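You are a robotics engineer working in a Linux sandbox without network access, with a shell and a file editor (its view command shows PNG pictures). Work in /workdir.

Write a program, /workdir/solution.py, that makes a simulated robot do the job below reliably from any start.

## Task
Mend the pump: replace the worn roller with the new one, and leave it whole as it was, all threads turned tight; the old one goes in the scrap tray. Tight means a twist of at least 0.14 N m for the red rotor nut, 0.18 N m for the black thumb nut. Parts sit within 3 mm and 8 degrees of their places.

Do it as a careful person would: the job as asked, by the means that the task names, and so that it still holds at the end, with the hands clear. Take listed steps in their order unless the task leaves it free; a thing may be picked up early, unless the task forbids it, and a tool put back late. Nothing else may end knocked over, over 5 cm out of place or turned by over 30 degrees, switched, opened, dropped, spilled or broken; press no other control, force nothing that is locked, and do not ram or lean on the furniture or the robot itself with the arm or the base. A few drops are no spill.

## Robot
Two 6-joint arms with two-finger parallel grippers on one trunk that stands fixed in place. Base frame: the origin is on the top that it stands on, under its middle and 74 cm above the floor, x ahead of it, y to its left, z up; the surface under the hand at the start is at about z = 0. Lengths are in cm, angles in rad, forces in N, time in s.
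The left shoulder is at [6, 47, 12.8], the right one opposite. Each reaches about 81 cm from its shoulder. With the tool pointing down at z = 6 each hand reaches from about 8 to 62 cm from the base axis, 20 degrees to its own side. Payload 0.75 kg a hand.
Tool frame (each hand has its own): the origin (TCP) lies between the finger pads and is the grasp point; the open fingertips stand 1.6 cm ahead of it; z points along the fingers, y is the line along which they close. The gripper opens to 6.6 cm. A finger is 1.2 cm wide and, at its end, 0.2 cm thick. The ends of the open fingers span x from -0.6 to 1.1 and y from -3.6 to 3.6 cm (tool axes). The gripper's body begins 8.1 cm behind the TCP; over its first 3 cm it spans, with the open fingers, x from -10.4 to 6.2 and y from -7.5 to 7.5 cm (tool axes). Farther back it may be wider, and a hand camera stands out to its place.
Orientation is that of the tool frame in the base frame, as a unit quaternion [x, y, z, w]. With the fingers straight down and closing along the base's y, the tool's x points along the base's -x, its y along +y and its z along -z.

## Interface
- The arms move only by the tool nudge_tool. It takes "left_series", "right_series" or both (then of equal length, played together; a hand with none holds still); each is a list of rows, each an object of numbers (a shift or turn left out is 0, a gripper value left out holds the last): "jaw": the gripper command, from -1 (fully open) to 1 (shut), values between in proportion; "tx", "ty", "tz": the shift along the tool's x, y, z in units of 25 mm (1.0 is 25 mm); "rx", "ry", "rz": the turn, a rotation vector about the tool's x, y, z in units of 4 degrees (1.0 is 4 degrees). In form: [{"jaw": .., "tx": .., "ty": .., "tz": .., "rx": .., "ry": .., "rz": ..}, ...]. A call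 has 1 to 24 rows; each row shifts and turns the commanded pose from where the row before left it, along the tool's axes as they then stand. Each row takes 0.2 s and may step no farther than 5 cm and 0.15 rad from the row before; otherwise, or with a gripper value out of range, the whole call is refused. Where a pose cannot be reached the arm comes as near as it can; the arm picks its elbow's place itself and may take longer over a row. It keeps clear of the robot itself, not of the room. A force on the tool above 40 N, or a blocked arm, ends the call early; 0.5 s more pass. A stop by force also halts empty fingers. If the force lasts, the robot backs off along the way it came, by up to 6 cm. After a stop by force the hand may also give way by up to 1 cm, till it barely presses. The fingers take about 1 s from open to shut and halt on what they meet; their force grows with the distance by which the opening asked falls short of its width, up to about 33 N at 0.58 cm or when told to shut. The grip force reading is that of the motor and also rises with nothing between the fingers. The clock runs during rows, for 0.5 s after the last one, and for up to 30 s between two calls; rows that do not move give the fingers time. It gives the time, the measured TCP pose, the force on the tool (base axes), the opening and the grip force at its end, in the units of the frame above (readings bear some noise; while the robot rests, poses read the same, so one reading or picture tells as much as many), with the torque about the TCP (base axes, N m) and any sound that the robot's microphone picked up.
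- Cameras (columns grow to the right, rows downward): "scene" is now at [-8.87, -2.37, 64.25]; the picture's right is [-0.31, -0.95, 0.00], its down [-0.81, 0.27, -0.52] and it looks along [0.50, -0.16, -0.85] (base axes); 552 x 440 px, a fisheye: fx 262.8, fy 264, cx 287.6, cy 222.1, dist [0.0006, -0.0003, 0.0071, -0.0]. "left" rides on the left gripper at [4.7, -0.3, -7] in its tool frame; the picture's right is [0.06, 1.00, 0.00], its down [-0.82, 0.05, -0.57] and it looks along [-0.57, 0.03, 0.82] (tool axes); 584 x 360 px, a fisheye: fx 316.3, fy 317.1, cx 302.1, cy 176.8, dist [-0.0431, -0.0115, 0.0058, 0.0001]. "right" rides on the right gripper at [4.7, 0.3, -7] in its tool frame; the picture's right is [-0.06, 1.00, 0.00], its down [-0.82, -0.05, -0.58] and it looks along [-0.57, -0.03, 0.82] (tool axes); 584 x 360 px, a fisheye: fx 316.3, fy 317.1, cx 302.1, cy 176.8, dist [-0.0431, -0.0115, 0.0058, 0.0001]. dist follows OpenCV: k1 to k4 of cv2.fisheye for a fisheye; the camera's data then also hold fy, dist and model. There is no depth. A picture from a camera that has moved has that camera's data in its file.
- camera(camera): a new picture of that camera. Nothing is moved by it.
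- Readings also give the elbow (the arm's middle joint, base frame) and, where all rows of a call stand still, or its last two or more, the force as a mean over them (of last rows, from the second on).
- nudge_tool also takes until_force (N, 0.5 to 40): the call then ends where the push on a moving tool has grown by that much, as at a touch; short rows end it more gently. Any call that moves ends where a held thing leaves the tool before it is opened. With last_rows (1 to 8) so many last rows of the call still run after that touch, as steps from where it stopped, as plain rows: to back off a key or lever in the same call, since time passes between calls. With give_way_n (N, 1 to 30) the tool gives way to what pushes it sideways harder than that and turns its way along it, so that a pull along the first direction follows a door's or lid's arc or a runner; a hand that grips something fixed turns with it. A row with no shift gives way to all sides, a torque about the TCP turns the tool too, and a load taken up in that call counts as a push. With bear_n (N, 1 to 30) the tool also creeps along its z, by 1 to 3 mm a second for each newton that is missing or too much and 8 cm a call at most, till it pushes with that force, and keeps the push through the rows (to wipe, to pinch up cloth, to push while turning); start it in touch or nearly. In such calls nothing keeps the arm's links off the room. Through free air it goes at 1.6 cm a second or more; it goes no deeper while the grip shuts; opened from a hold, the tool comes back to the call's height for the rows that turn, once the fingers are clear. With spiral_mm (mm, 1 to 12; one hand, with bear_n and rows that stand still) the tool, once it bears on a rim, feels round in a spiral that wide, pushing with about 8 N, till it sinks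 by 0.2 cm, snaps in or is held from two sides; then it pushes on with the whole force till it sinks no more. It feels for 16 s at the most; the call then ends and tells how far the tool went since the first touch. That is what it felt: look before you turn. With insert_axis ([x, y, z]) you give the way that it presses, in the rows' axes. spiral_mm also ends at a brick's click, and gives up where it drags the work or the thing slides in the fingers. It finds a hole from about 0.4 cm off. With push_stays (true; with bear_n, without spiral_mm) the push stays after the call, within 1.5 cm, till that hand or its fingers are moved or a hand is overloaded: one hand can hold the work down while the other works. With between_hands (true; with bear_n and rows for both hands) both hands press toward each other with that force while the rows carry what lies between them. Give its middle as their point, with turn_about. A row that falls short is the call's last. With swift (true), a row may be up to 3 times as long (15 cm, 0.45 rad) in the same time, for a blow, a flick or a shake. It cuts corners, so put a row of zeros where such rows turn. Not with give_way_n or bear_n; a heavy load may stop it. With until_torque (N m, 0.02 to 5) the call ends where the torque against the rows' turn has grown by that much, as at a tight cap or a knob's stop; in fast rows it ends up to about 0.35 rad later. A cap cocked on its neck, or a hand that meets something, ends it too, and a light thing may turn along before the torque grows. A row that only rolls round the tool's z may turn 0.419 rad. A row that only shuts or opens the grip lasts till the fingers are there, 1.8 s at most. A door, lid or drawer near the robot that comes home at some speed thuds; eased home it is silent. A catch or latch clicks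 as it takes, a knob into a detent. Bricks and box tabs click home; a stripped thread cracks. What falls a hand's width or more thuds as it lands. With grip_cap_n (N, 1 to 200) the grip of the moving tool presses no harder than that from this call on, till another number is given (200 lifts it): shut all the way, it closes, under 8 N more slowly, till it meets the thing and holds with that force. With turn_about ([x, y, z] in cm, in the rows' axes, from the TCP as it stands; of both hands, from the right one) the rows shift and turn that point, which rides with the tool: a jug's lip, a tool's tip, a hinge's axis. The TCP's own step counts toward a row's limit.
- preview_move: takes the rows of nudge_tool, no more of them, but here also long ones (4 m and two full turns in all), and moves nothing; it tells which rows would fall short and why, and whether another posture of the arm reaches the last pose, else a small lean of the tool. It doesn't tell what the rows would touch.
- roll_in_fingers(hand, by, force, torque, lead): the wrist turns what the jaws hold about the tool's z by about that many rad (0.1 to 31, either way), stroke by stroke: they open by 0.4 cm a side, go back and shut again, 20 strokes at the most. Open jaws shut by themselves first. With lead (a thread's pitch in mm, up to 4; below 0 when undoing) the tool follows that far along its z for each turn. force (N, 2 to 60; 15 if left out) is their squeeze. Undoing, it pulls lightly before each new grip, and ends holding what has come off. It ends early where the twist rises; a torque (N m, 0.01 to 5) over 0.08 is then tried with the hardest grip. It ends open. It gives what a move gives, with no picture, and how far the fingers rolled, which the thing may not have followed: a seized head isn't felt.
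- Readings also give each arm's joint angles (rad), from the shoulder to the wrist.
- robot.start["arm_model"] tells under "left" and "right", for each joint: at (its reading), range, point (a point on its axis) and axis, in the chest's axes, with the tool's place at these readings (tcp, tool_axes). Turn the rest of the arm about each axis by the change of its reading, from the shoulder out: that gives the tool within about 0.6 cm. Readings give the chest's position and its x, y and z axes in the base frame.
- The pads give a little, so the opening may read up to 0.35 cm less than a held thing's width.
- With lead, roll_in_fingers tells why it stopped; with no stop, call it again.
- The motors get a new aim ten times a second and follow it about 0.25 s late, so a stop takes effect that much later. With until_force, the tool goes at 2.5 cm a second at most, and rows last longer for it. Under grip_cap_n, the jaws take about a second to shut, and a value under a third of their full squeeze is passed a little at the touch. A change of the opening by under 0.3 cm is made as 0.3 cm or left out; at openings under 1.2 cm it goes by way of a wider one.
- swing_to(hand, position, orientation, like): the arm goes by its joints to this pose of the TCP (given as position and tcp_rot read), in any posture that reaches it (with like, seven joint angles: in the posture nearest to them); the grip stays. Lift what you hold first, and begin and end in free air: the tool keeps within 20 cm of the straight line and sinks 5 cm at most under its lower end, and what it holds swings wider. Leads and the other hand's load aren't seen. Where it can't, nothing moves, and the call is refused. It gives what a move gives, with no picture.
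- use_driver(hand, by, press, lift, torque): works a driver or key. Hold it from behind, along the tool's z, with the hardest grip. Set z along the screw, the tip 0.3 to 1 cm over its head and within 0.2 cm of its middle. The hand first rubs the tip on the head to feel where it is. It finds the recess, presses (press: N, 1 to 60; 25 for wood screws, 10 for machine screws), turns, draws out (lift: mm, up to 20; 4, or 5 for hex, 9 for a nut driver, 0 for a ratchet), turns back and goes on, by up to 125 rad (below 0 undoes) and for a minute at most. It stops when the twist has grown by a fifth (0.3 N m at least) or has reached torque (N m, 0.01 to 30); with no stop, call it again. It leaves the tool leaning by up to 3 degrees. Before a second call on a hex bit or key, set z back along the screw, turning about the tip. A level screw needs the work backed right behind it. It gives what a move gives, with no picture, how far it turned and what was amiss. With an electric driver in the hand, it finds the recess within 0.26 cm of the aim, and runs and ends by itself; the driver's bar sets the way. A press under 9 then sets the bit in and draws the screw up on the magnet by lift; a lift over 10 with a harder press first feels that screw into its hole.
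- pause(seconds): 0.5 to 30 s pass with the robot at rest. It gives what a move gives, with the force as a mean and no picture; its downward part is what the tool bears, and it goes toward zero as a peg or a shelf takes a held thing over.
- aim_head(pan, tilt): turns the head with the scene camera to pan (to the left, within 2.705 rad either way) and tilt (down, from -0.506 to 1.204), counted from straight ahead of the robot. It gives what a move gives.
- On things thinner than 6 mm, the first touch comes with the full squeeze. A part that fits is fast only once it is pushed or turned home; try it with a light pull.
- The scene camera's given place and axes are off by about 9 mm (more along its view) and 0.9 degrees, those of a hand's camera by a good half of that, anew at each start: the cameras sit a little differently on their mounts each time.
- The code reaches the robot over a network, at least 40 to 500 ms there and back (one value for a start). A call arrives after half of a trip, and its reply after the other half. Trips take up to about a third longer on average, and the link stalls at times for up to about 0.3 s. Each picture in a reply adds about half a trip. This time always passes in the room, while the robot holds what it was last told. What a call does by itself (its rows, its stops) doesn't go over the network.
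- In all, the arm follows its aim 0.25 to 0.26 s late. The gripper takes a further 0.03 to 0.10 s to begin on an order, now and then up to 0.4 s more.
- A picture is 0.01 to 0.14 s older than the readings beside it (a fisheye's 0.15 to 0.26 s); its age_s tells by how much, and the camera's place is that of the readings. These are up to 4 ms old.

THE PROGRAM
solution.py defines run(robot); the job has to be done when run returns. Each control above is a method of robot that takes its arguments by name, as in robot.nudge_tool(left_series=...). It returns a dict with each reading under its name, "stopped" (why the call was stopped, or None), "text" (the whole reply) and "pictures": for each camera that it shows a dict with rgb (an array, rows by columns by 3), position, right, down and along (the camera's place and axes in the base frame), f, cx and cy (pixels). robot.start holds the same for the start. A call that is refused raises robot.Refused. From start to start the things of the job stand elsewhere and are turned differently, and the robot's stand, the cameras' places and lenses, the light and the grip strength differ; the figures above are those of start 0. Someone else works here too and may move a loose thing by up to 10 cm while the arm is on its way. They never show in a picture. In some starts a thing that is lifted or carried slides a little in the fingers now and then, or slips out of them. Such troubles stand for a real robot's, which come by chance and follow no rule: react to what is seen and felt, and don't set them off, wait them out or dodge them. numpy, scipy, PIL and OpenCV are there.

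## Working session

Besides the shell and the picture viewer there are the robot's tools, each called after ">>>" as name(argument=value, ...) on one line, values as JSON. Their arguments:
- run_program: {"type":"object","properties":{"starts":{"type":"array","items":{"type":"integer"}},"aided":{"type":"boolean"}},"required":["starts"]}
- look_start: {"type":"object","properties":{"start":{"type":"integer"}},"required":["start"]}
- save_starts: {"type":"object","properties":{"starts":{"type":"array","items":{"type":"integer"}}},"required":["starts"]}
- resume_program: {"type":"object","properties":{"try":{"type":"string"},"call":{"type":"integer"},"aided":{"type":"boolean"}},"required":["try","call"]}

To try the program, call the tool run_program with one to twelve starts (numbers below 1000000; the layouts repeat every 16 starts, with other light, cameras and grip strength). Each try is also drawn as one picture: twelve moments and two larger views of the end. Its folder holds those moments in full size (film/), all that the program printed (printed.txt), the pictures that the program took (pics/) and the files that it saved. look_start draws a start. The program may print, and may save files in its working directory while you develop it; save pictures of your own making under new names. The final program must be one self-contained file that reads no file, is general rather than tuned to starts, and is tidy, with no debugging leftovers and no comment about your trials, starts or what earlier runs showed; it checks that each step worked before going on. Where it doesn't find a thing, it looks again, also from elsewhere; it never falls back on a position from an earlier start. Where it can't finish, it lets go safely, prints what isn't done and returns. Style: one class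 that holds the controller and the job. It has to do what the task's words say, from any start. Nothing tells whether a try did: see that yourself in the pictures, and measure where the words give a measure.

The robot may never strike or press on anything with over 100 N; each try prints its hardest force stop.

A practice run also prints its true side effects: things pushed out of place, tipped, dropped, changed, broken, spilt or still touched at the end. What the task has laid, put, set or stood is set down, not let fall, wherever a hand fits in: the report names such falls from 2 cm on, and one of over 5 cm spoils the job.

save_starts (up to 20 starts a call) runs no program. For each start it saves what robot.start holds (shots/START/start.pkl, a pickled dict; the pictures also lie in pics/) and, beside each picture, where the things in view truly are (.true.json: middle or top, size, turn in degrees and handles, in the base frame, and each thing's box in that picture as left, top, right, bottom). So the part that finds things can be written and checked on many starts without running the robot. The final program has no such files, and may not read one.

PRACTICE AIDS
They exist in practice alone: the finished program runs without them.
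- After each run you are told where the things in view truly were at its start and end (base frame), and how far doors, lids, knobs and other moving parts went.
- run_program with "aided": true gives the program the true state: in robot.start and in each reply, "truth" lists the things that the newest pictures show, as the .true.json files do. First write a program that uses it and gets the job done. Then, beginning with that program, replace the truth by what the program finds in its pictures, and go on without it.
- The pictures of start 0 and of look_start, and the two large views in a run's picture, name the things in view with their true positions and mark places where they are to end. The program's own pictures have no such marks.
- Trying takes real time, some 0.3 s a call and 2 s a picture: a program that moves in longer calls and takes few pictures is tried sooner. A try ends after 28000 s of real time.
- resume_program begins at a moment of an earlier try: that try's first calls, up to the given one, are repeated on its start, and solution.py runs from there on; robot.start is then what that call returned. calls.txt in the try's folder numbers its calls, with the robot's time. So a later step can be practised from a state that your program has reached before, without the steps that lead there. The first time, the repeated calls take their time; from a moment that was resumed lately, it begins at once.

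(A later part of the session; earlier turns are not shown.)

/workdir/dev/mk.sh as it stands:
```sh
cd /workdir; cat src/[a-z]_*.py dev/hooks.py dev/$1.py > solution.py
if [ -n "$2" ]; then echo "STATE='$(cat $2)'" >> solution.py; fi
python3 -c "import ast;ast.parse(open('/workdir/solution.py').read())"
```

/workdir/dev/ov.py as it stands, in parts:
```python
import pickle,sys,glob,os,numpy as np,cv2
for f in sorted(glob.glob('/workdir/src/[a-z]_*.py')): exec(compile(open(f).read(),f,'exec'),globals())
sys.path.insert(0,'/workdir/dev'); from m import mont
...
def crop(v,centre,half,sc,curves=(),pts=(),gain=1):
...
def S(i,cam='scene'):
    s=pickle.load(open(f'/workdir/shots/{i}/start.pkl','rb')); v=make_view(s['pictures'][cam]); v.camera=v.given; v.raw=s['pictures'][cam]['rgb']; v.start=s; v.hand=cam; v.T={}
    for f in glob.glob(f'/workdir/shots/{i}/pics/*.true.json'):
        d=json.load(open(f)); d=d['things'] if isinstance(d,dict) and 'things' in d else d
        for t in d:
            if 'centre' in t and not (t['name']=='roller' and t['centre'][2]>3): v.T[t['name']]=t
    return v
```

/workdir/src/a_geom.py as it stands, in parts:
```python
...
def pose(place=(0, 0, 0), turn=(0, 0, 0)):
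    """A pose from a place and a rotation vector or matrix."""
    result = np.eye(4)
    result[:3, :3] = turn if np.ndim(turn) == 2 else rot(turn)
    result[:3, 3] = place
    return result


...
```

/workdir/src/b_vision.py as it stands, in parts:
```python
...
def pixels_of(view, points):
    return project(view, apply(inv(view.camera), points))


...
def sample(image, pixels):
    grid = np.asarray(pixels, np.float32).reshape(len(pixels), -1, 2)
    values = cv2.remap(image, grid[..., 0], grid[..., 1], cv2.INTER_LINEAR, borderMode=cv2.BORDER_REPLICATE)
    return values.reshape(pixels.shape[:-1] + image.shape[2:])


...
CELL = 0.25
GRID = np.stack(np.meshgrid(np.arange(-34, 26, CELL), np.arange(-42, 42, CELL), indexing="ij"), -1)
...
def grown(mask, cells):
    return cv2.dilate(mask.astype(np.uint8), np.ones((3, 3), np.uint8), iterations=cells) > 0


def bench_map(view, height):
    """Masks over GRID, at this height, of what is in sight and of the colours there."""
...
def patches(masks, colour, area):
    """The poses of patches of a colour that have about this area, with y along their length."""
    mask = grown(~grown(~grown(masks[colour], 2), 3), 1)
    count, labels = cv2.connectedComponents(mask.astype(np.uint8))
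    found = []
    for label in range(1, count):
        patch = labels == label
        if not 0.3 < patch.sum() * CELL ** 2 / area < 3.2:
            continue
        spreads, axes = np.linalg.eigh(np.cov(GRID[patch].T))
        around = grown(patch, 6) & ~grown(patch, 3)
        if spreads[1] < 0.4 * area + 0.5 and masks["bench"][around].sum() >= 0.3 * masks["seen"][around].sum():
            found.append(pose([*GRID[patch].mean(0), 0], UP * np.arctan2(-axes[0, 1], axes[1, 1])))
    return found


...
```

```bash
cd /workdir; cat src/e_job.py; cat dev/e10.py; cat dev/t12.py
```

```text
    # ------------------------------------------------------------ choosing poses

    def shoulder(self, hand):
        return apply(inv(self.pump_pose()), self.arms[hand].chain.points[0])[:2]

    def stretch(self, hand, place):
        return np.linalg.norm(np.asarray(place)[:2] - self.shoulder(hand))

    def bearing(self, hand, place):
        """The yaw at which the wrist is in the middle of its range."""
        return np.arctan2(*(np.asarray(place)[:2] - self.shoulder(hand))[::-1])

    def nearer_hand(self, place):
        return min(HANDS, key=lambda hand: self.stretch(hand, place))

    def reaches(self, hand, goal):
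        """Whether the arm can come down to this pose from the height of travel."""
        angles, miss = self.angles_for(hand, goal, least_bend=0.5)
        if miss > 0.05 or abs(wrapped(angles[5])) > ROLL_LIMIT:
            return False
        return self.angles_for(hand, raised(goal, TRAVEL_HEIGHT - goal[2, 3]), angles)[1] < 0.3

    def clearance(self, goal, opening, but=None):
        """How near the gripper comes to other things on its way down to this pose."""
        points = apply(goal, gripper_points(opening))
        lowest = points[points[:, 2] > goal[2, 3] + 1.0, 2].min(), points[gripper_points(opening)[:, 2] < -5.5, 2].min()
        things = [(self.pump_solids() + self.robot_solids(), np.eye(4))]
        things += [(part.solids[:1], part.place) for part in self.parts.values()
                   if part.state == "loose" and part.place is not None and part is not but]
        if self.tray is not None and but is not self.parts["worn roller"]:
            things.append((TRAY, self.tray))
        gaps = [distance(solid, apply(inv(place), points)).min() for solids, place in things for solid in solids]
        board = apply(inv(self.leaflet), points)
        return min(*gaps, min(lowest), (0.87 * (0.55 * board[:, 2] - board[:, 0]) + np.maximum(np.abs(board[:, 1]) - 30, 0)).min())

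    def choose(self, options, opening=None, but=None):
        """The cheapest of some (cost, hand, pose) that is in reach and, given an opening, clear."""
        rated = []
        for cost, hand, goal in options:
            if self.stretch(hand, goal[:3, 3]) > 70:
                continue
            roll = wrapped(self.bearing(hand, goal[:3, 3]) - yaw_of(goal))
            cost += 0.1 * abs(roll - self.angles(hand)[5] * self.arms[hand].chain.sense) + 0.1 * abs(roll)
            room = 9.0 if opening is None else self.clearance(goal, opening, but)
            if room > -0.2:
                rated.append((cost + 3 * max(1.5 - room, 0) ** 2, hand, goal))
        for _, hand, goal in sorted(rated, key=lambda option: option[0]):
            if self.reaches(hand, goal):
                return hand, goal
        return None, None

    def grasps(self, part, place, hand):
        """Ways to take an upright part from the bench; those that suit this hand's next step cost least."""
        return [((0 if other == hand else 6) + (6 + 4 * abs(lean) if lean else 0), other, grasp_at(part, place, yaw, lean))
                for other in HANDS for lean in (LEANS[:1] if part.period and self.stretch(other, place[:3, 3]) < 50 else LEANS)
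                for yaw in part.yaws]

    def placings(self, hand, place, keep_yaw=False):
        """The tool's poses that bring what it holds to this place, turned in any way that looks the same."""
        arm = self.arms[hand]
        period = self.parts[arm.holds].period
        yaws = np.arange(0, 2 * np.pi - 0.1, period) if period else ANY_YAW
        return [(5.0 * (keep_yaw and yaw != 0), hand, rolled(place, yaw) @ inv(arm.grasp)) for yaw in yaws]

    # ------------------------------------------------------------ getting about

    def travel(self, hand, goal, opening=None):
        """Goes up, across and down, once the other arm is out of the way."""
        self.rest(HANDS[hand == "left"])
        self.cross(hand, goal, opening)

    def cross(self, hand, goal, opening=None):
        now = self.tool(hand)
        if apart(now, goal) < 1.5 and np.linalg.norm(gap(now, goal)[3:]) < 0.25:
            poses = [raised(goal, now[2, 3] - goal[2, 3])] * bool(now[2, 3] > goal[2, 3] + 1)
        else:
            poses = [raised(frame, TRAVEL_HEIGHT - frame[2, 3]) for frame in (now, goal) if frame[2, 3] < TRAVEL_HEIGHT - 0.3]
        for _ in range(2):
            if self.move(hand, *poses, goal, jaw=opening, pace=3.5):
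                return
            poses = poses[-1:] if apart(self.tool(hand), goal) > 1.5 else []

    def rest(self, hand):
        if not self.arms[hand].resting:
            place = apply(inv(self.pump_pose()), [24, 39 if hand == "left" else -39, 21])
            self.cross(hand, pointing_down(place))
            self.arms[hand].resting = True

    def look_from(self, hand, place, yaw):
        """A picture from over this place, or from as near to it as the arm comes."""
        away = np.asarray(place[:2]) - self.shoulder(hand)
        place = np.r_[self.shoulder(hand) + away * min(1, (61.5 - 0.45 * place[2]) / np.linalg.norm(away)), place[2]]
        self.travel(hand, pointing_down(place, yaw), None if self.arms[hand].holds else FULL_OPENING)
        return self.picture(hand)

    # ------------------------------------------------------------ finding things

    def find_pump(self):
        for hand in HANDS:
            self.rest(hand)
        for pan, down in HEAD_AIMS:
            self.call("aim_head", pan=pan, tilt=down)
            view = self.scene_view()
            fits = [match(view, self.pump_solids(), pose(patch[:3, 3]), scatter(2, 2, 0.7, 0.012, 0.012, 0.03), 10)
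                    for patch in patches(bench_map(view, 12.0), "amber", self.parts["guard"].area)]
            best = max(fits, key=lambda found: found.count, default=None)
            self.note("pump", best and (best.count, best.share, best.place[:3, 3]), view=view, fit=best)  # DEV
            if best and best.count > 80 and best.share > 0.5:
                self.errors[:2] = (inv(self.scene_fix) @ best.place)[:2, 3]
                view.camera = inv(best.placed)
                self.scene_fix = view.camera @ inv(view.given)
                foot = leaflet_foot(bench_map(without(view, self.pump_solids()), 0.0))
                self.leaflet = self.leaflet if foot is None else foot
                self.sight_tray(view)
                self.note("leaflet", foot is not None and (foot[0, 3], np.degrees(heading(foot))), "tray", self.tray is not None and self.tray[:2, 3])  # DEV
                return
        raise RuntimeError("the pump isn't to be seen")

    def calibrate(self, hand):
        """Learns an arm's errors from the fingers and from the pump, seen from several sides."""
        side = 1 if hand == "left" else -1
        before = self.errors.copy(), self.spread.copy()
        lift, seen = self.setbacks * 1.0, 0
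        for x, y, z, yaw in ((-8, 5, 21, 0.0), (-3, 4, 19, 0.0), (-5, 8, 18, -0.8), (-1, 9, 18, -1.4), (-3, 5, 19, 0.5)):
            view = self.look_from(hand, [x - lift, side * y, z + lift + 1.5 * (not seen)], side * yaw)
            if not self.arms[hand].mounted:
                self.arms[hand].mounted = self.learn_mount(view)
            seen += self.sight_pump(view, 16 if seen else 60)
        if seen < 4 or not self.arms[hand].mounted:
            (self.errors, self.spread), self.arms[hand].local, self.arms[hand].mounted = before, np.eye(4), False
            raise RuntimeError(f"the {hand} hand's camera doesn't make out the pump")

    def sight_tray(self, view):
        found = patches(self.bench_masks(view, 2.0), "yellow", 90.0)
        if found:
            self.tray = found[0] if self.tray is None else min(found, key=lambda patch: apart(patch, self.tray))
        return bool(found)

    def survey(self):
        """Pictures of the bench from one place after another."""
        for hand in HANDS:
            self.rest(hand)
        yield self.scene_view()
        for x, y in ((5, 0), (4, -18), (4, 18), (-9, -12), (-9, 12), (-20, -18), (-20, 18), (-8, -30)):
            hand = self.nearer_hand([x, y])
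            yield self.look_from(hand, [x, y + (4 if hand == "left" else -4), TRAVEL_HEIGHT + 0.5], 0.0)

    def patches_of(self, view, part, near):
        """Where a picture shows something like this part, nearest first."""
        others = [other.place for other in self.parts.values()
                  if other is not part and other.state == "loose" and other.place is not None]
        found = patches(self.bench_masks(view, 0.7 * part.height), part.colour, part.area)
        found = [patch for patch in found if all(apart(patch, other) > 1.5 for other in others)]
        turns = [wrapped(heading(patch) - heading(near), np.pi) * (part.name == "guard") for patch in found]
        found = [pose(patch[:3, 3], UP * (heading(near) + turn)) for patch, turn in zip(found, turns)]
        return sorted(found, key=lambda patch: apart(patch, near))

    def likely_places(self, part):
        near, tried = np.eye(4) if part.place is None else part.place, []
        if part.state == "loose" and part.place is not None:
            yield part.place
        part.place = None
        for view in self.survey():
            for patch in self.patches_of(view, part, near)[:3]:
                if sum(apart(patch, other) < 2 for other in tried) < 2:
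                    tried.append(patch)
                    yield patch

    def find(self, part, hand):
        """Brings a hand over a loose part, and measures where the part stands."""
        for guess in self.likely_places(part):
            taker, goal = self.choose(self.grasps(part, guess, hand), self.room_for(part), part)
            self.note(" guess", part.name, guess[:2, 3], taker)  # DEV
            if taker is None:
                continue
            self.travel(taker, raised(goal, 7), FULL_OPENING)
            view = self.picture(taker)
            for patch in self.patches_of(view, part, guess)[:2]:
                starts = [patch @ pose([0, step, 0]) for step in (-3, -1.5, 1.5, 3)] * (part.name == "guard")
                place = self.sight_part(view, part, patch, scatter(1.5, 1.5, 0.3, 0.008, 0.008, 0.1), 14, starts)
                if place is not None:
                    part.state, part.place = "loose", place
                    return
        raise RuntimeError(f"the {part.name} isn't to be found")

    def free_place(self, hand, hands):
        """The tool's pose to set what it holds down on clear bench, within easy reach of these hands."""
        part = self.parts[self.arms[hand].holds]
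        view = self.scene_view()
        self.sight_tray(view)
        room = cv2.distanceTransform(self.bench_masks(view, 0.0)["bench"].astype(np.uint8), cv2.DIST_L2, 5) * CELL
        if part.name == "guard":
            room = np.min([np.roll(room, int(step / CELL), 1) for step in (-4, 0, 4)], 0)
        spots, room, now = GRID[::4, ::4].reshape(-1, 2), room[::4, ::4].ravel(), self.tool(hand)[:2, 3]
        stretches = np.array([np.linalg.norm(spots - self.shoulder(other), axis=1) for other in {hand, *hands}])
        costs = np.linalg.norm(spots - now, axis=1) + 5 * np.maximum(part.width / 2 + 4.5 - room, 0) + np.maximum(spots[:, 0], 0)
        if len(hands) == 1:
            costs += 2 * np.maximum(14 - np.abs(spots[:, 1] + self.errors[1]), 0)
        good = (room > part.width / 2 + 1.5) & (stretches.max(0) < 53) & (stretches.min(0) > 22)
        for index in np.flatnonzero(good)[np.argsort(costs[good])][:60:3]:
            place = pose([*spots[index], 0])
            goal = self.choose(self.placings(hand, place, part.name == "guard"), self.room_for(part))[1]
            if goal is not None and self.clearance(goal, self.room_for(part)) > 1.0:
                return goal
        raise RuntimeError(f"there is no room for the {part.name}")

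    # ------------------------------------------------------------ taking and putting down

    def room_for(self, part):
        """The opening with which the fingers pass round a part."""
        return min(part.width + 1.3, FULL_OPENING)

    def holder(self, part):
        return next((hand for hand in HANDS if self.arms[hand].holds == part.name), None)

    def grip(self, hand, part):
        if abs(self.set_jaw(hand, 0, grip_cap_n=200) - part.width) > 0.4:
            self.set_jaw(hand, self.room_for(part))
            raise RuntimeError(f"the fingers missed the {part.name}")

    def take(self, hand, part):
        arm = self.arms[hand]
        arm.holds, arm.grasp, arm.unsure, part.state = part.name, inv(self.tool(hand)) @ part.place, False, "held"

    def let_go(self, hand, state):
        arm = self.arms[hand]
        part = self.parts[arm.holds]
        self.ease(hand)
        part.state, part.place, arm.holds = state, self.tool(hand) @ arm.grasp, None
        self.set_jaw(hand, min(part.width + 1.0, FULL_OPENING))

    def close_in(self, hand, part, aim, spread):
        """Lowers the open fingers round a part, measuring it on the way; aim gives the pose for its place."""
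        for height in (2.5, 0.0):
            goal = raised(aim(part.place), height)
            self.move(hand, goal, jaw=self.room_for(part), pace=1.0)
            view = self.picture(hand)
            place = self.sight_part(view, part, part.place, spread)
            if place is None and height:
                raise RuntimeError(f"the {part.name} is no longer where it was")
            part.place = part.place if place is None else place
        goal = aim(part.place)
        for _ in range(3):
            error = gap(self.tool(hand), goal)
            self.note("   close", np.round(10 * error[:3], 1), np.round(np.degrees(error[3:]), 1))  # DEV
            if -0.2 < error[2] < 0.3:
                break
            self.move(hand, raised(goal, 0.5 * error[2]), pace=0.5)
        self.trim(hand, goal, within=0.12, tries=3)

    def pick_up(self, part, hand):
        """Takes a loose part from the bench, with this hand if it can, and tells which hand has it."""
        self.find(part, hand)
        hand, goal = self.choose(self.grasps(part, part.place, hand), self.room_for(part), part)
        if hand is None:
            raise RuntimeError(f"the fingers can't get at the {part.name}")
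        if apart(self.tool(hand), goal) > 1.5 or np.linalg.norm(gap(self.tool(hand), goal)[3:]) > 0.25:
            self.travel(hand, raised(goal, 6), self.room_for(part))
            place = self.sight_part(self.picture(hand), part, part.place, scatter(1, 1, 0.3, 0.008, 0.008, 0.05), 24)
            part.place = part.place if place is None else place
        upright = pose(part.place[:3, 3], UP * heading(part.place))
        relative = inv(upright) @ pose(goal[:3, 3] + part.place[:3, 3] - upright[:3, 3], goal[:3, :3])
        yaw, lean = yaw_of(goal) - heading(part.place), np.arcsin(np.clip(goal[2, 0], -1, 1)) * -1
        self.close_in(hand, part, lambda place: grasp_at(part, place, yaw, lean), scatter(0.4, 0.4, 0.3, 0.008, 0.008, 0.03))
        self.grip(hand, part)
        self.take(hand, part)
        self.move(hand, raised(self.tool(hand), 3), pace=1.5)
        self.check_load(self.picture(hand))
        return hand

    def lower(self, hand, goal, state):
        """Sets what the hand holds down, where the tool has this pose, and draws the hand up."""
        arm = self.arms[hand]
        place = goal @ arm.grasp
        if not arm.unsure:
            self.check_load(self.picture(hand))
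        goal = place @ inv(arm.grasp)
        self.move(hand, raised(goal, 1.5), pace=1.5)
        for depth in (0.35, 0.8):
            self.move(hand, raised(goal, -depth), pace=0.4)
            self.note("   lowered", np.round(10 * gap(goal, self.tool(hand))[:3], 1), self.reading[hand + "_ft_force"])  # DEV
            if self.tool(hand)[2, 3] < goal[2, 3] + 0.1:
                break
        self.let_go(hand, state)
        self.move(hand, raised(self.tool(hand), 5), pace=1.5)

    def set_aside(self, part, *hands):
        """Puts a held part on the bench, where these hands can take it."""
        hand = self.holder(part)
        goal = self.free_place(hand, hands or [hand])
        self.travel(hand, raised(goal, 4))
        self.lower(hand, goal, "loose")
        part.place = pose([*part.place[:2, 3], 0], UP * heading(part.place))

    def fetch(self, part, hand):
        """Sees to it that this hand holds the part, straight and by its middle."""
        for _ in range(4):
            holder = self.holder(part) or self.pick_up(part, hand)
            arm = self.arms[holder]
            off = abs(arm.grasp[0, 3] - part.ahead)
            if holder == hand and not arm.unsure and tilt(arm.grasp) > np.pi - 0.1 and off < (0.3 if part.tight else 0.7):
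                return
            self.set_aside(part, holder, hand) if holder != hand else self.set_aside(part)
        raise RuntimeError(f"the {hand} hand gets no good hold of the {part.name}")

    # ------------------------------------------------------------ work on the pump

    def hand_for(self, part):
        return self.nearer_hand(part.seat[:3, 3])

    def yaws_at_pump(self, part):
        return np.array([0.0, np.pi]) if "roller" in part.name else part.yaws

    def reach_for(self, part, hand):
        """Puts the open fingers round a part that is on the pump."""
        options = [(abs(wrapped(yaw)) * 0.5, hand, grasp_at(part, part.seat, yaw)) for yaw in self.yaws_at_pump(part)]
        goal = self.choose(options)[1]
        if goal is None:
            raise RuntimeError(f"the {hand} arm can't reach the {part.name}")
        self.travel(hand, raised(goal, 4), self.room_for(part))
        view = self.picture(hand)
        self.sight_pump(view)
        place = self.sight_part(view, part, part.place, scatter(0.05, 0.05, 0.3, 0.01, 0.01, 0.01))
        part.place = part.place if place is None else place
        goal = grasp_at(part, raised(part.seat, part.place[2, 3] - part.seat[2, 3]), yaw_of(goal) - heading(part.seat))
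        self.trim(hand, raised(goal, self.tool(hand)[2, 3] - goal[2, 3]), within=0.15, tries=3)
        self.move(hand, goal, pace=1.0)
        for _ in range(3):
            error = gap(self.tool(hand), goal)
            self.note("   close", np.round(10 * error[:3], 1), np.round(np.degrees(error[3:]), 1))  # DEV
            if -0.2 < error[2] < 0.3:
                break
            self.move(hand, raised(goal, 0.5 * error[2]), pace=0.5)
        self.trim(hand, goal, within=0.1, tries=4)

    def stroke(self, hand, part, way, **options):
        """Winds the open fingers back, grips the nut and turns it by nearly a whole turn."""
        if way * self.angles(hand)[5] * self.arms[hand].chain.sense > 0.3 - ROLL_LIMIT:
            self.twirl(hand, -way * ROLL_LIMIT, part.width + 1.1)
        return self.twirl(hand, way * ROLL_LIMIT, 0, **options)

    def take_off(self, part):
        """Takes a part off the pump, unscrewing it if it is a nut."""
        hand = self.hand_for(part)
        self.reach_for(part, hand)
        if part.tight:
            turns = (part.seat[2, 3] + THREAD - part.place[2, 3]) / PITCH
            for _ in range(max(int(np.ceil((turns + 0.2) * np.pi / ROLL_LIMIT)), 2)):
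                self.stroke(hand, part, -1, grip_cap_n=24)
            part.place = raised(part.seat, THREAD)
        self.grip(hand, part)
        self.take(hand, part)
        start = self.tool(hand)
        try:
            self.move(hand, raised(start, 1.6), pace=0.5)
            free = self.check_load(self.picture(hand))[2, 3] > part.place[2, 3] + 0.5
        except RuntimeError:
            free = False
        if not free:
            self.arms[hand].holds, part.state, part.place = None, "fitted", start @ inv(start) @ part.seat
            self.ease(hand)
            self.set_jaw(hand, self.room_for(part))
            raise RuntimeError(f"the {part.name} hasn't come off")
        self.move(hand, raised(start, part.entry + 1.2), raised(start, TRAVEL_HEIGHT - start[2, 3]), pace=1.5)

    def seat_of(self, part):
        """Where a part comes to rest when it is put on: a nut on its thread's start."""
        if "roller" in part.name:
            return self.rotor @ rolled(np.eye(4), (self.worn_pin - 2) * np.pi / 2) @ pose([-PIN_CIRCLE, 0, 6.2])
        return self.rotor @ part.seat if part.name == "disc" else raised(part.seat, THREAD if part.tight else 0.0)

    def pose_to_fit(self, part, hand):
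        grasp, seat = self.arms[hand].grasp, self.seat_of(part)
        if part.period:
            return self.choose(self.placings(hand, seat, True))[1]
        yaws = [self.bearing(hand, seat[:3, 3]) + ROLL_LIMIT - 0.2] if part.tight else heading(seat) + self.yaws_at_pump(part)
        level = yaw_of(inv(grasp))
        return self.choose([(index, hand, pose(seat[:3, 3], UP * (yaw - level)) @ inv(grasp)) for index, yaw in enumerate(yaws)])[1]

    def put_on(self, part, hand):
        """Slips a held part over its pin or pins, and keeps hold of it."""
        arm = self.arms[hand]
        rest = part.entry - (THREAD if part.tight else 0.0)
        for height in (rest + 3.0, rest + 0.7):
            goal = self.pose_to_fit(part, hand)
            if goal is None:
                arm.unsure = True
                raise RuntimeError(f"the {hand} arm can't fit the {part.name} as it holds it")
            self.travel(hand, raised(goal, height))
            view = self.picture(hand)
            self.check_load(view)
            self.sight_pump(view)
            if height > rest + 1 and part.name in ("disc", "new roller"):
                self.sight_rotor(view, self.worn_pin if part.name == "new roller" else None)
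        goal, hole = self.pose_to_fit(part, hand), arm.grasp[:3, 3]
        self.trim(hand, raised(goal, self.tool(hand)[2, 3] - goal[2, 3]), hole, within=0.04 if "roller" in part.name else 0.08, tries=6)
        for height in ([rest - 0.7] if "roller" in part.name else []) + [-0.4]:
            self.move(hand, raised(goal, height), pace=0.25 if height > 0 or rest < 1 else 0.4)
            place = self.check_load(self.picture(hand))
            seat = self.seat_of(part)
            self.note("   put", np.round(10 * (place - seat)[:3, 3], 1), "tilt", round(np.degrees(tilt(place)), 1), self.reading[hand + "_ft_force"])  # DEV
            if place[2, 3] - seat[2, 3] > (rest - 0.2 if height > 0 else 0.22) or apart(place, seat) > 0.25 or tilt(place) > 0.12:
                self.move(hand, raised(self.tool(hand), seat[2, 3] + rest + 1.5 - place[2, 3]), pace=1.0)
                raise RuntimeError(f"the {part.name} didn't go on")

    def is_seated(self, part, hand):
        """Draws the open hand up and looks whether a part sits in its place."""
        self.move(hand, raised(self.tool(hand), 4.0), pace=1.5)
        view = self.picture(hand)
        seat = part.seat if part.tight else self.seat_of(part)
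        place = self.sight_part(view, part, seat, scatter(0.15, 0.15, 0.3, 0.03, 0.03, 0.03))
        if place is not None:
            part.place = place
            self.note("   seated", np.round(10 * (place - seat)[:3, 3], 1))  # DEV
        return place is not None and np.linalg.norm((place - seat)[:3, 3]) < 0.25

    def screw_down(self, part, hand):
        self.dev_screw(part, hand)  # DEV

    # ------------------------------------------------------------ the steps of the job

    def remove(self, part):
        if part.state == "fitted":
            self.take_off(part)
        if part.state == "held":
            self.set_aside(part)

    def find_worn_roller(self):
        hand = self.hand_for(self.parts["disc"])
        view = self.look_from(hand, [-2.0 - self.setbacks, 0, 15.5], 0.0)
        self.sight_pump(view)
        if not self.sight_rotor(view, search=True):
            raise RuntimeError("the rollers aren't to be made out")
        rings = np.array([[[*(pin + 0.62 * PINS[k] / PIN_CIRCLE), 8.4] for k in range(4)] for pin in PINS])
        rgb = np.median(sample(view.rgb, pixels_of(view, apply(self.rotor, rings))), axis=1)
        brown = (rgb[:, 0] - rgb[:, 2]) / (rgb.sum(1) + 30)
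        self.note("   brown", brown)  # DEV
        if brown.max() < np.median(brown) + 0.08:
            raise RuntimeError("none of the rollers looks worn")
        self.worn_pin = int(np.argmax(brown))
        worn = self.parts["worn roller"]
        worn.seat = worn.place = self.parts["new roller"].seat = self.seat_of(worn)

    def scrap(self, part):
        """Takes the worn roller off its pin and sets it down in the tray."""
        if part.state == "fitted":
            self.take_off(part)
        if not self.sight_tray(self.scene_view()) and self.setbacks and not any(map(self.sight_tray, self.survey())):
            raise RuntimeError("the scrap tray isn't to be seen")
        if self.tray is None:
            raise RuntimeError("the scrap tray isn't to be seen")
        hand = self.nearer_hand(self.tray[:3, 3])
        if self.holder(part) != hand or self.arms[hand].unsure:
            self.fetch(part, hand)
        for height in (12.0, 6.0):
            goal = self.choose(self.placings(hand, raised(self.tray, TRAY_FLOOR)), part.width + 1.0, part)[1]
            if goal is None:
                raise RuntimeError("the scrap tray is out of reach")
            self.travel(hand, raised(goal, height))
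            if height > 10 and not self.sight_tray(self.past_load(self.picture(hand))):
                raise RuntimeError("the scrap tray is no longer where it was")
        self.lower(hand, goal, "scrapped")

    def refit(self, part):
        hand = self.hand_for(part)
        if part.state != "fitted":
            self.fetch(part, hand)
            self.put_on(part, hand)
            if part.tight:
                self.screw_down(part, hand)
            else:
                self.let_go(hand, "fitted")
        if not self.is_seated(part, hand):
            raise RuntimeError(f"the {part.name} doesn't sit in its place")

    def steps(self):
        parts = list(self.parts.values())
        *covers, worn, new = parts
        steps = [("find the pump", self.find_pump)]
        steps += [(f"calibrate the {hand} arm", self.calibrate, hand) for hand in HANDS[::-1]]
        steps += [(f"take off the {part.name}", self.remove, part) for part in covers]
        steps += [("find the worn roller", self.find_worn_roller), ("scrap the worn roller", self.scrap, worn)]
        return steps + [(f"fit the {part.name}", self.refit, part) for part in [new, *covers[::-1]]]

    def attempt(self, title, step, *arguments):
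        for self.setbacks in range(TRIES):
            try:
                self.tag = title; self.note("==", title, self.setbacks, "t", self.reading["time"])  # DEV
                step(*arguments)
                return True
            except (RuntimeError, self.robot.Refused) as trouble:
                print(f"{title}: {trouble}")
                self.note("!!", trouble)  # DEV
        return False

    def mend(self):
        steps = self.steps()
        while steps and self.attempt(*steps[0]):
            steps.pop(0)
            self.step_done(len(steps))  # DEV
        for hand in HANDS:
            self.attempt(f"clear the {hand} hand", self.rest, hand)
        print("Not done: " + "; ".join(step[0] for step in steps) if steps else "The pump is mended.")
def dev_screw(m,part,h):
    m.loud=True; m.arms[h].holds=None; part.state='fitted'; part.place=m.tool(h)@m.arms[h].grasp
    def look():
        p=m.sight_part(m.picture(h),part,part.place,scatter(.1,.1,.2,.02,.02,.01))
        if p is not None: part.place=p
        return part.place[2,3]-part.seat[2,3]
    for k in range(10):
        m.stroke(h,part,1,grip_cap_n=15,until_torque=.12); st=m.reading['stopped']; z=look()
        if st and z<.1: break
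    if part.name=='rotor nut':
        for k in range(6):
            m.twirl(h,m.angles(h)[5]*m.arms[h].chain.sense+.03+.01*k,0,grip_cap_n=200); m.note('roll',m.angles(h)[5],m.aim(h)[5])
        truth(m,'red rotor','steel')
    else:
        m.call('roll_in_fingers',hand=h,by=2.0,force=25,torque=.3,lead=1.0); m.arms[h].command=None; look()
    m.set_jaw(h,4); m.loud=False
PumpMender.dev_screw=dev_screw
def run(robot): dev_run(robot,lambda m:m.mend())
from ov import *
class R:
    Refused=KeyError
    def __init__(s,st): s.start=st
    def camera(s,camera): return s.start
    def aim_head(s,**k): return s.start
PumpMender.note=lambda s,*a,view=None,fit=None: print(*a,end=' | ')
PumpMender.keep=lambda s,v:None
PumpMender.rest=lambda s,h:None
import time
for i in range(16):
    v=S(i); m=PumpMender(R(v.start)); t=time.time()
    print(i,end=' ')
    try: m.find_pump()
    except RuntimeError as e: print(e); continue
    c=np.array(v.T['amber pump guard']['centre'][:2]); L=v.T.get('leaflet')
    print('err',m.errors[:2]-c,'tray',np.array(v.T['scrap tray']['centre'][:2])-c,L and (round(L['centre'][0]-9.65-c[0]+np.tan(np.radians(L['yaw']+90))*(L['centre'][1]-c[1]),1),L['yaw']+90),end=' ')
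    p=m.parts['new roller']; pl=pose([*(np.array(v.T['roller']['centre'][:2])-c),0]) if 'roller' in v.T else None
    if pl is not None:
        h,g=m.choose(m.grasps(p,pl,m.hand_for(p)),3.0,p)
        print(h,g is not None and (round(np.degrees(yaw_of(g))),round(np.degrees(np.pi-tilt(g))),round(m.clearance(g,3.0,p),1)),end=' ')
    print('%.1fs'%(time.time()-t))
```

```bash
cd /workdir; python3 - <<'E'
s=open('dev/ov.py').read()
s=s.replace("for f in sorted(glob.glob('/workdir/src/[a-z]_*.py')): exec(compile(open(f).read(),f,'exec'),globals())","_src=''.join(open(f).read() for f in sorted(glob.glob('/workdir/src/[a-z]_*.py'))); open('/tmp/all_src.py','w').write(_src); exec(compile(_src,'/tmp/all_src.py','exec'),globals())")
open('dev/ov.py','w').write(s)
E
cd dev; python3 t12.py 2>&1 | cut -c1-330
```

```text
0 pump None | pump None | pump None | the pump isn't to be seen
1 pump (241, np.float64(0.7438271604938271), array([-0.19, -7.8 , -0.18])) | leaflet (np.float64(12.958559627417298), np.float64(0.760462647016805)) tray [  1.97 -19.16] | err [ 0.11 -0.8 ] tray [  2.1 -18.9] None right (-15, 0, np.float64(1.5)) 0.4s
2 pump (253, np.float64(0.7713414634146342), array([-2.37,  4.2 ,  0.56])) | leaflet (np.float64(12.223287235784944), np.float64(0.7551946845724168)) tray [ -9.98 -16.89] | err [-2.07  1.2 ] tray [ -9.8 -16.8] (np.float64(12.9), 1.0) None False 0.4s
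3 pump (255, np.float64(0.7870370370370371), array([-0.89,  3.29, -0.64])) | leaflet (np.float64(13.686230148131889), np.float64(-0.7040552516148372)) tray [ -6.34 -17.87] | err [-0.59  0.29] tray [ -6.3 -18.1] (np.float64(14.3), 0.0) left (165, 0, np.float64(0.7)) 0.4s
4 pump None | pump None | pump None | the pump isn't to be seen
5 pump None | pump None | pump None | the pump isn't to be seen
6 pump None | pump None | pump None | the pump isn't to be seen
7 pump (269, np.float64(0.7911764705882353), array([ 5.56,  3.44, -0.45])) | leaflet (np.float64(12.08712854201011), np.float64(-4.621193183557686)) tray [ -5.3 -32.9] | err [0.86 0.44] tray [ -5.2 -33. ] (np.float64(12.4), -4.0) right (105, 0, np.float64(0.5)) 0.4s
8 pump (276, np.float64(0.8117647058823529), array([ 0.78, -2.9 ,  0.14])) | leaflet (np.float64(13.715039279937667), np.float64(-0.1823148856930761)) tray [  3.5  -23.18] | err [ 1.08 -0.9 ] tray [  3.9 -22.8] (np.float64(14.3), 0.0) right (15, 0, np.float64(4.4)) 0.3s
9 pump None | pump None | pump None | the pump isn't to be seen
10 pump (278, np.float64(0.8224852071005917), array([-1.35, -2.15,  0.37])) | leaflet (np.float64(10.733706839332873), np.float64(-0.11260427928026338)) tray [ -4.29 -28.85] | err [-1.05 -0.15] tray [ -4.1 -28.6] (np.float64(11.2), 0.0) left (90, 0, np.float64(0.5)) 0.5s
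11 pump None | pump None | pump None | the pump isn't to be seen
12 pump None | pump None | pump None | the pump isn't to be seen
13 pump (274, np.float64(0.8106508875739645), array([ 4.34,  3.58, -0.85])) | leaflet (np.float64(13.762922848402063), np.float64(-0.016731395706164085)) tray False | err [-0.36  0.58] tray [-16.4 -10.2] (np.float64(14.2), 0.0) left (-90, 15, np.float64(-0.1)) 0.5s
14 pump (263, np.float64(0.7827380952380952), array([6.09, 0.05, 0.65])) | leaflet (np.float64(14.075737079733688), np.float64(-0.7183033853236868)) tray [  4.46 -17.91] | err [1.39 2.05] tray [  4.4 -17.8] (np.float64(14.2), 0.0) left (-90, 15, np.float64(0.2)) 0.5s
15 pump None | pump None | pump None | the pump isn't to be seen
```

```bash
cd /workdir/dev; cat > t13.py <<'E'
from ov import *
ims=[]
for i in [0,4,5,6,9,11,12,15]:
    v=S(i); v.camera=pose([-30,0,0])@v.given
    M=bench_map(v,12.0)
    c=np.array(v.T['amber pump guard']['centre'])
    px=pixels_of(v,np.array([c-[30,0,0]]))[0]
    im=crop(v,px,60,2)
    k=np.zeros(GRID.shape[:2]+(3,),np.uint8); k[M['bench']]=(60,80,120); k[M['amber']]=(255,150,0); k[M['yellow']]=(255,255,0); k[M['white']]=255
    k=cv2.resize(k[::-1,::-1][:240,48:288],(240,240),interpolation=cv2.INTER_NEAREST)
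    ims+= [im,k]
    print(i,sample(v.rgb,pixels_of(v,np.array([c-[30+1.5,3,0],c-[30-1.5,-3,0]]))), M['amber'].sum()*CELL**2)
cv2.imwrite('../view/a.png',np.vstack([np.hstack(ims[i:i+4]) for i in range(0,16,4)])[...,::-1])
E
python3 t13.py
```

```text
0 [[92.93 69.56 44.13]
 [96.2  71.38 44.94]] 100.4375
4 [[94.91 84.19 65.14]
 [99.09 87.63 63.36]] 108.3125
5 [[123.85  90.99  61.31]
 [128.17  92.86  61.27]] 114.6875
6 [[105.95  73.3   42.24]
 [109.    74.67  43.68]] 128.6875
9 [[106.2   75.64  46.91]
 [120.87  83.71  48.06]] 122.6875
11 [[102.87  74.86  47.67]
 [118.66  81.78  47.84]] 115.8125
12 [[ 72.3   57.24  43.92]
 [107.11  78.14  50.32]] 123.5
15 [[ 69.27  54.33  49.55]
 [105.84  76.88  52.39]] 102.4375
```

View /workdir/view/a.png

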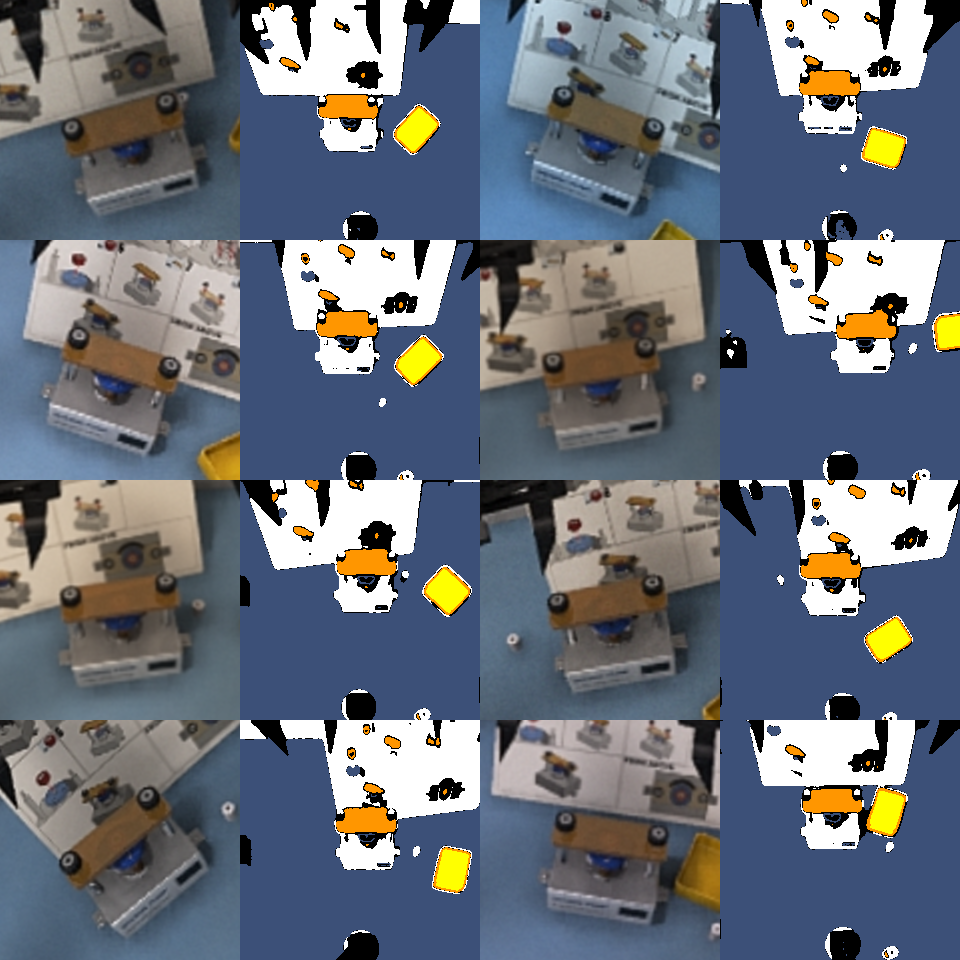

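```bash
cd /workdir; python3 - <<'E'
s=open('src/b_vision.py').read()
s=s.replace('''        around = grown(patch, 6) & ~grown(patch, 3)
        if spreads[1] < 0.4 * area + 0.5 and masks["bench"][around].sum() >= 0.3 * masks["seen"][around].sum():
''','''        around = grown(patch, 6) & ~grown(patch, 3)
        alone = masks["bench"][around].sum() >= 0.3 * masks["seen"][around].sum()
        if spreads[1] < 0.4 * area + 0.5 and (alone or colour not in ("white", "black")):
''')
open('src/b_vision.py','w').write(s)
E
cd dev; python3 t12.py 2>&1 | sed 's/np.float64//g' | cut -c1-330
```

```text
0 pump (268, (0.788235294117647), array([-0.26,  2.95, -0.3 ])) | leaflet ((11.462146087112114), (0.013942964556817882)) tray [  0.21 -19.51] | err [ 0.04 -0.05] tray [  0.5 -19.6] ((12.2), 0.0) right (75, 0, (-0.0)) 0.4s
1 pump (241, (0.7438271604938271), array([-0.19, -7.8 , -0.18])) | leaflet ((12.958559627417298), (0.760462647016805)) tray [  1.97 -19.16] | err [ 0.11 -0.8 ] tray [  2.1 -18.9] None right (-15, 0, (1.5)) 0.4s
2 pump (253, (0.7713414634146342), array([-2.37,  4.2 ,  0.56])) | leaflet ((12.223287235784944), (0.7551946845724168)) tray [ -9.98 -16.89] | err [-2.07  1.2 ] tray [ -9.8 -16.8] ((12.9), 1.0) None False 0.4s
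3 pump (255, (0.7870370370370371), array([-0.89,  3.29, -0.64])) | leaflet ((13.686230148131889), (-0.7040552516148372)) tray [ -6.34 -17.87] | err [-0.59  0.29] tray [ -6.3 -18.1] ((14.3), 0.0) left (165, 0, (0.7)) 0.4s
4 pump (272, (0.8), array([ 5.27,  2.4 , -0.01])) | leaflet ((6.941123196970879), (3.4142155456008347)) tray [-10.49 -16.64] | err [ 0.57 -0.6 ] tray [-10.5 -16.1] ((7.2), 4.0) left (-75, 0, (4.4)) 0.4s
5 pump (262, (0.7797619047619048), array([4.63, 3.2 , 0.46])) | leaflet ((8.244432769065888), (2.082602007035147)) tray [ -2.7  -21.09] | err [-0.07  0.2 ] tray [ -2.5 -21.2] ((8.7), 2.0) right (15, 0, (1.7)) 0.6s
6 pump (252, (0.7411764705882353), array([ 4.51, -6.69, -0.04])) | leaflet ((7.7816955935560665), (4.200904455731391)) tray [  5.78 -27.49] | err [-0.19  0.31] tray [  5.9 -27.6] ((8.4), 4.0) right (-90, 0, (1.5)) 0.3s
7 pump (269, (0.7911764705882353), array([ 5.56,  3.44, -0.45])) | leaflet ((12.08712854201011), (-4.621193183557686)) tray [ -5.3 -32.9] | err [0.86 0.44] tray [ -5.2 -33. ] ((12.4), -4.0) right (105, 0, (0.5)) 0.5s
8 pump (276, (0.8117647058823529), array([ 0.78, -2.9 ,  0.14])) | leaflet ((13.715039279937667), (-0.1823148856930761)) tray [  3.5  -23.18] | err [ 1.08 -0.9 ] tray [  3.9 -22.8] ((14.3), 0.0) right (15, 0, (4.4)) 0.3s
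9 pump (268, (0.7928994082840237), array([ 5.32, -1.68,  0.11])) | leaflet ((11.08933348246556), (7.743076482803457)) tray [  0.31 -24.23] | err [0.62 0.32] tray [  0.3 -24.4] ((11.2), 7.0) right (-45, 0, (0.4)) 0.4s
10 pump (278, (0.8224852071005917), array([-1.35, -2.15,  0.37])) | leaflet ((10.733706839332873), (-0.11260427928026338)) tray [ -4.29 -28.85] | err [-1.05 -0.15] tray [ -4.1 -28.6] ((11.2), 0.0) left (90, 0, (0.5)) 0.5s
11 pump (268, (0.7928994082840237), array([4.45, 2.2 , 0.17])) | leaflet ((7.349040757488585), (7.618380784465089)) tray [-13.77 -16.44] | err [-0.25 -0.8 ] tray [-13.5 -16.4] ((8.1), 8.0) left (0, 28, (0.6)) 0.3s
12 pump (269, (0.8029850746268656), array([ 0.58, -1.62,  0.43])) | leaflet ((8.49265221685477), (7.419413296684765)) tray [ -6.7  -25.18] | err [0.88 0.38] tray [ -6.6 -24.8] ((9.1), 7.0) right (-90, 0, (1.1)) 0.4s
13 pump (274, (0.8106508875739645), array([ 4.34,  3.58, -0.85])) | leaflet ((13.762922848402063), (-0.016731395706164085)) tray False | err [-0.36  0.58] tray [-16.4 -10.2] ((14.2), 0.0) left (-90, 15, (-0.1)) 0.5s
14 pump (263, (0.7827380952380952), array([6.09, 0.05, 0.65])) | leaflet ((14.075737079733688), (-0.7183033853236868)) tray [  4.46 -17.91] | err [1.39 2.05] tray [  4.4 -17.8] ((14.2), 0.0) left (-90, 15, (0.2)) 0.5s
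15 pump (258, (0.7724550898203593), array([5.79, 1.72, 0.16])) | leaflet ((13.541545807739924), (-0.08915121179475378)) tray [  4.26 -16.  ] | err [ 1.09 -1.28] tray [  4.5 -15.8] ((14.2), 0.0) right (0, 0, (1.8)) 0.5s
```

```bash
cd /workdir; sh dev/mk.sh e10
```

```text
(no output)
```

>>> run_program(starts=[1,8])

```text
start 1: the program ran to its end; ended at 332 s after 142 calls; force stops 5, the hardest at 58 N; side effects: pump nut1 is still touched; picture: runs/011_start1/film.png
truly, at the start (base frame, cm): steel rotor middle [29.7, -7.0, 7.3], turned -90.0 degrees; roller middle [8.6, -7.2, 1.1], turned -86.0 degrees; blue rotor disc middle [29.7, -7.0, 8.9], turned -90.0 degrees; amber pump guard middle [29.7, -7.0, 11.7], turned -90.0 degrees; black thumb nut middle [29.7, -1.0, 13.0], turned -90.0 degrees; black thumb nut middle [29.7, -13.0, 13.0], turned -90.0 degrees; worn roller middle [27.8, -7.0, 7.3], turned -90.0 degrees; scrap tray top [31.8, -25.9, 0.4], turned -110.0 degrees; yellow piston middle [32.2, 39.8, 4.0], turned 90.0 degrees; filling nozzle middle [27.2, 39.8, 3.4], turned 90.0 degrees; red piston middle [32.2, 35.0, 4.0], turned 90.0 degrees; filling nozzle middle [27.2, 35.0, 3.4], turned 90.0 degrees; scrap tray middle [31.8, -25.9, 1.4], turned -110.0 degrees; green piston middle [32.2, 30.2, 4.0], turned 90.0 degrees; filling nozzle middle [27.2, 30.2, 3.4], turned 90.0 degrees; purple nozzle cap middle [19.7, 46.0, 0.8], turned 90.0 degrees
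truly, at the end (base frame, cm): steel rotor middle [29.7, -7.0, 7.3], turned -90.0 degrees; roller middle [8.6, -7.2, 1.1], turned -86.0 degrees; roller middle [29.7, -8.9, 7.3], turned -90.0 degrees; blue rotor disc middle [29.7, -7.0, 8.9], turned -90.0 degrees; amber pump guard middle [29.7, -7.0, 11.7], turned -90.0 degrees; black thumb nut middle [17.0, -17.2, 0.9], turned -67.0 degrees; black thumb nut middle [23.2, -39.6, 21.0], turned -123.0 degrees; worn roller middle [27.8, -7.0, 7.3], turned -90.0 degrees; scrap tray top [31.8, -25.9, 0.4], turned -110.0 degrees; filling nozzle middle [27.2, 39.8, 3.4], turned 90.0 degrees; filling nozzle middle [27.2, 35.0, 3.4], turned 90.0 degrees; yellow piston middle [32.2, 39.8, 4.0], turned 90.0 degrees; red piston middle [32.2, 35.0, 4.0], turned 90.0 degrees; filling nozzle middle [27.2, 30.2, 3.4], turned 90.0 degrees; green piston middle [32.2, 30.2, 4.0], turned 90.0 degrees; purple nozzle cap middle [19.7, 40.5, 0.8], turned 90.0 degrees
take off the left thumb nut: the fingers missed the left thumb nut
take off the left thumb nut: the left thumb nut hasn't come off
take off the right thumb nut: the right arm was stopped: stopped in row 6 (right hand): the force on the tool passed its limit at 47 N (the readings are from after the stop); the commanded pose is now the measured one
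take off the right thumb nut: the right arm was stopped: stopped in row 6 (right hand): the force on the tool passed its limit at 57 N (the readings are from after the stop); the commanded pose is now the measured one
take off the right thumb nut: the right arm was stopped: stopped in row 6 (right hand): the force on the tool passed its limit at 48 N (the readings are from after the stop); the commanded pose is now the measured one
take off the right thumb nut: the right arm was stopped: stopped in row 6 (right hand): the force on the tool passed its limit at 47 N (the readings are from after the stop); the commanded pose is now the measured one
take off the right thumb nut: the right arm was stopped: stopped in row 6 (right hand): the force on the tool passed its limit at 58 N (the readings are from after the stop); the commanded pose is now the measured one
Not done: take off the right thumb nut; take off the guard; take off the rotor nut; take off the disc; find the worn roller; scrap the worn roller; fit the new roller; fit the disc; fit the rotor nut; fit the guard; fit the right thumb nut; fit the left thumb nut

start 8: the program ran to its end; ended at 201 s after 95 calls; force stops 5, the hardest at 61 N; side effects: pump nut0 is still touched; picture: runs/011_start8/film.png
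truly, at the start (base frame, cm): steel rotor middle [29.7, -2.0, 7.3], turned -90.0 degrees; roller middle [20.7, -26.0, 1.1], turned -84.0 degrees; blue rotor disc middle [29.7, -2.0, 8.9], turned -90.0 degrees; amber pump guard middle [29.7, -2.0, 11.7], turned -90.0 degrees; black thumb nut middle [29.7, 4.0, 13.0], turned -90.0 degrees; black thumb nut middle [29.7, -8.0, 13.0], turned -90.0 degrees; scrap tray top [33.6, -24.8, 0.4], turned -93.0 degrees; scrap tray middle [33.6, -24.8, 1.4], turned -93.0 degrees; leaflet middle [53.6, -2.0, 13.3], turned -90.0 degrees; filling nozzle middle [27.2, 35.2, 3.4], turned 90.0 degrees; green piston middle [32.2, 35.2, 4.0], turned 90.0 degrees; filling nozzle middle [27.2, 40.0, 3.4], turned 90.0 degrees; red piston middle [32.2, 40.0, 4.0], turned 90.0 degrees; grey parts block middle [29.7, 40.0, 1.4], turned -90.0 degrees
truly, at the end (base frame, cm): steel rotor middle [29.7, -2.0, 7.3], turned -90.0 degrees; roller middle [20.7, -26.0, 1.1], turned -84.0 degrees; roller middle [29.7, -3.9, 7.3], turned -90.0 degrees; roller middle [29.7, -0.1, 7.3], turned -90.0 degrees; blue rotor disc middle [29.7, -2.0, 8.9], turned -90.0 degrees; amber pump guard middle [29.7, -2.0, 11.7], turned -90.0 degrees; red rotor nut middle [29.7, -2.0, 10.2], turned -90.0 degrees; black thumb nut middle [25.0, 38.9, 20.0], turned 81.0 degrees; black thumb nut middle [29.7, -8.0, 13.0], turned -90.0 degrees; worn roller middle [27.8, -2.0, 7.3], turned -90.0 degrees; scrap tray top [33.6, -24.8, 0.4], turned -93.0 degrees; filling nozzle middle [27.2, 40.0, 3.4], turned 90.0 degrees; filling nozzle middle [27.2, 35.2, 3.4], turned 90.0 degrees; filling nozzle middle [27.2, 44.8, 3.4], turned 90.0 degrees; red piston middle [32.2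, 40.0, 4.0], turned 90.0 degrees; green piston middle [32.2, 35.2, 4.0], turned 90.0 degrees
take off the left thumb nut: the fingers missed the left thumb nut
take off the left thumb nut: the left arm was stopped: stopped in row 4 (left hand): the force on the tool passed its limit at 44 N (the readings are from after the stop); the commanded pose is now the measured one
take off the left thumb nut: the left arm was stopped: stopped in row 4 (left hand): the force on the tool passed its limit at 48 N (the readings are from after the stop); the commanded pose is now the measured one
take off the left thumb nut: the left arm was stopped: stopped in row 3 (left hand): the force on the tool passed its limit at 54 N (the readings are from after the stop); the commanded pose is now the measured one
take off the left thumb nut: the left arm was stopped: stopped in row 3 (left hand): the force on the tool passed its limit at 48 N (the readings are from after the stop); the commanded pose is now the measured one
Not done: take off the left thumb nut; take off the right thumb nut; take off the guard; take off the rotor nut; take off the disc; find the worn roller; scrap the worn roller; fit the new roller; fit the disc; fit the rotor nut; fit the guard; fit the right thumb nut; fit the left thumb nut
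```

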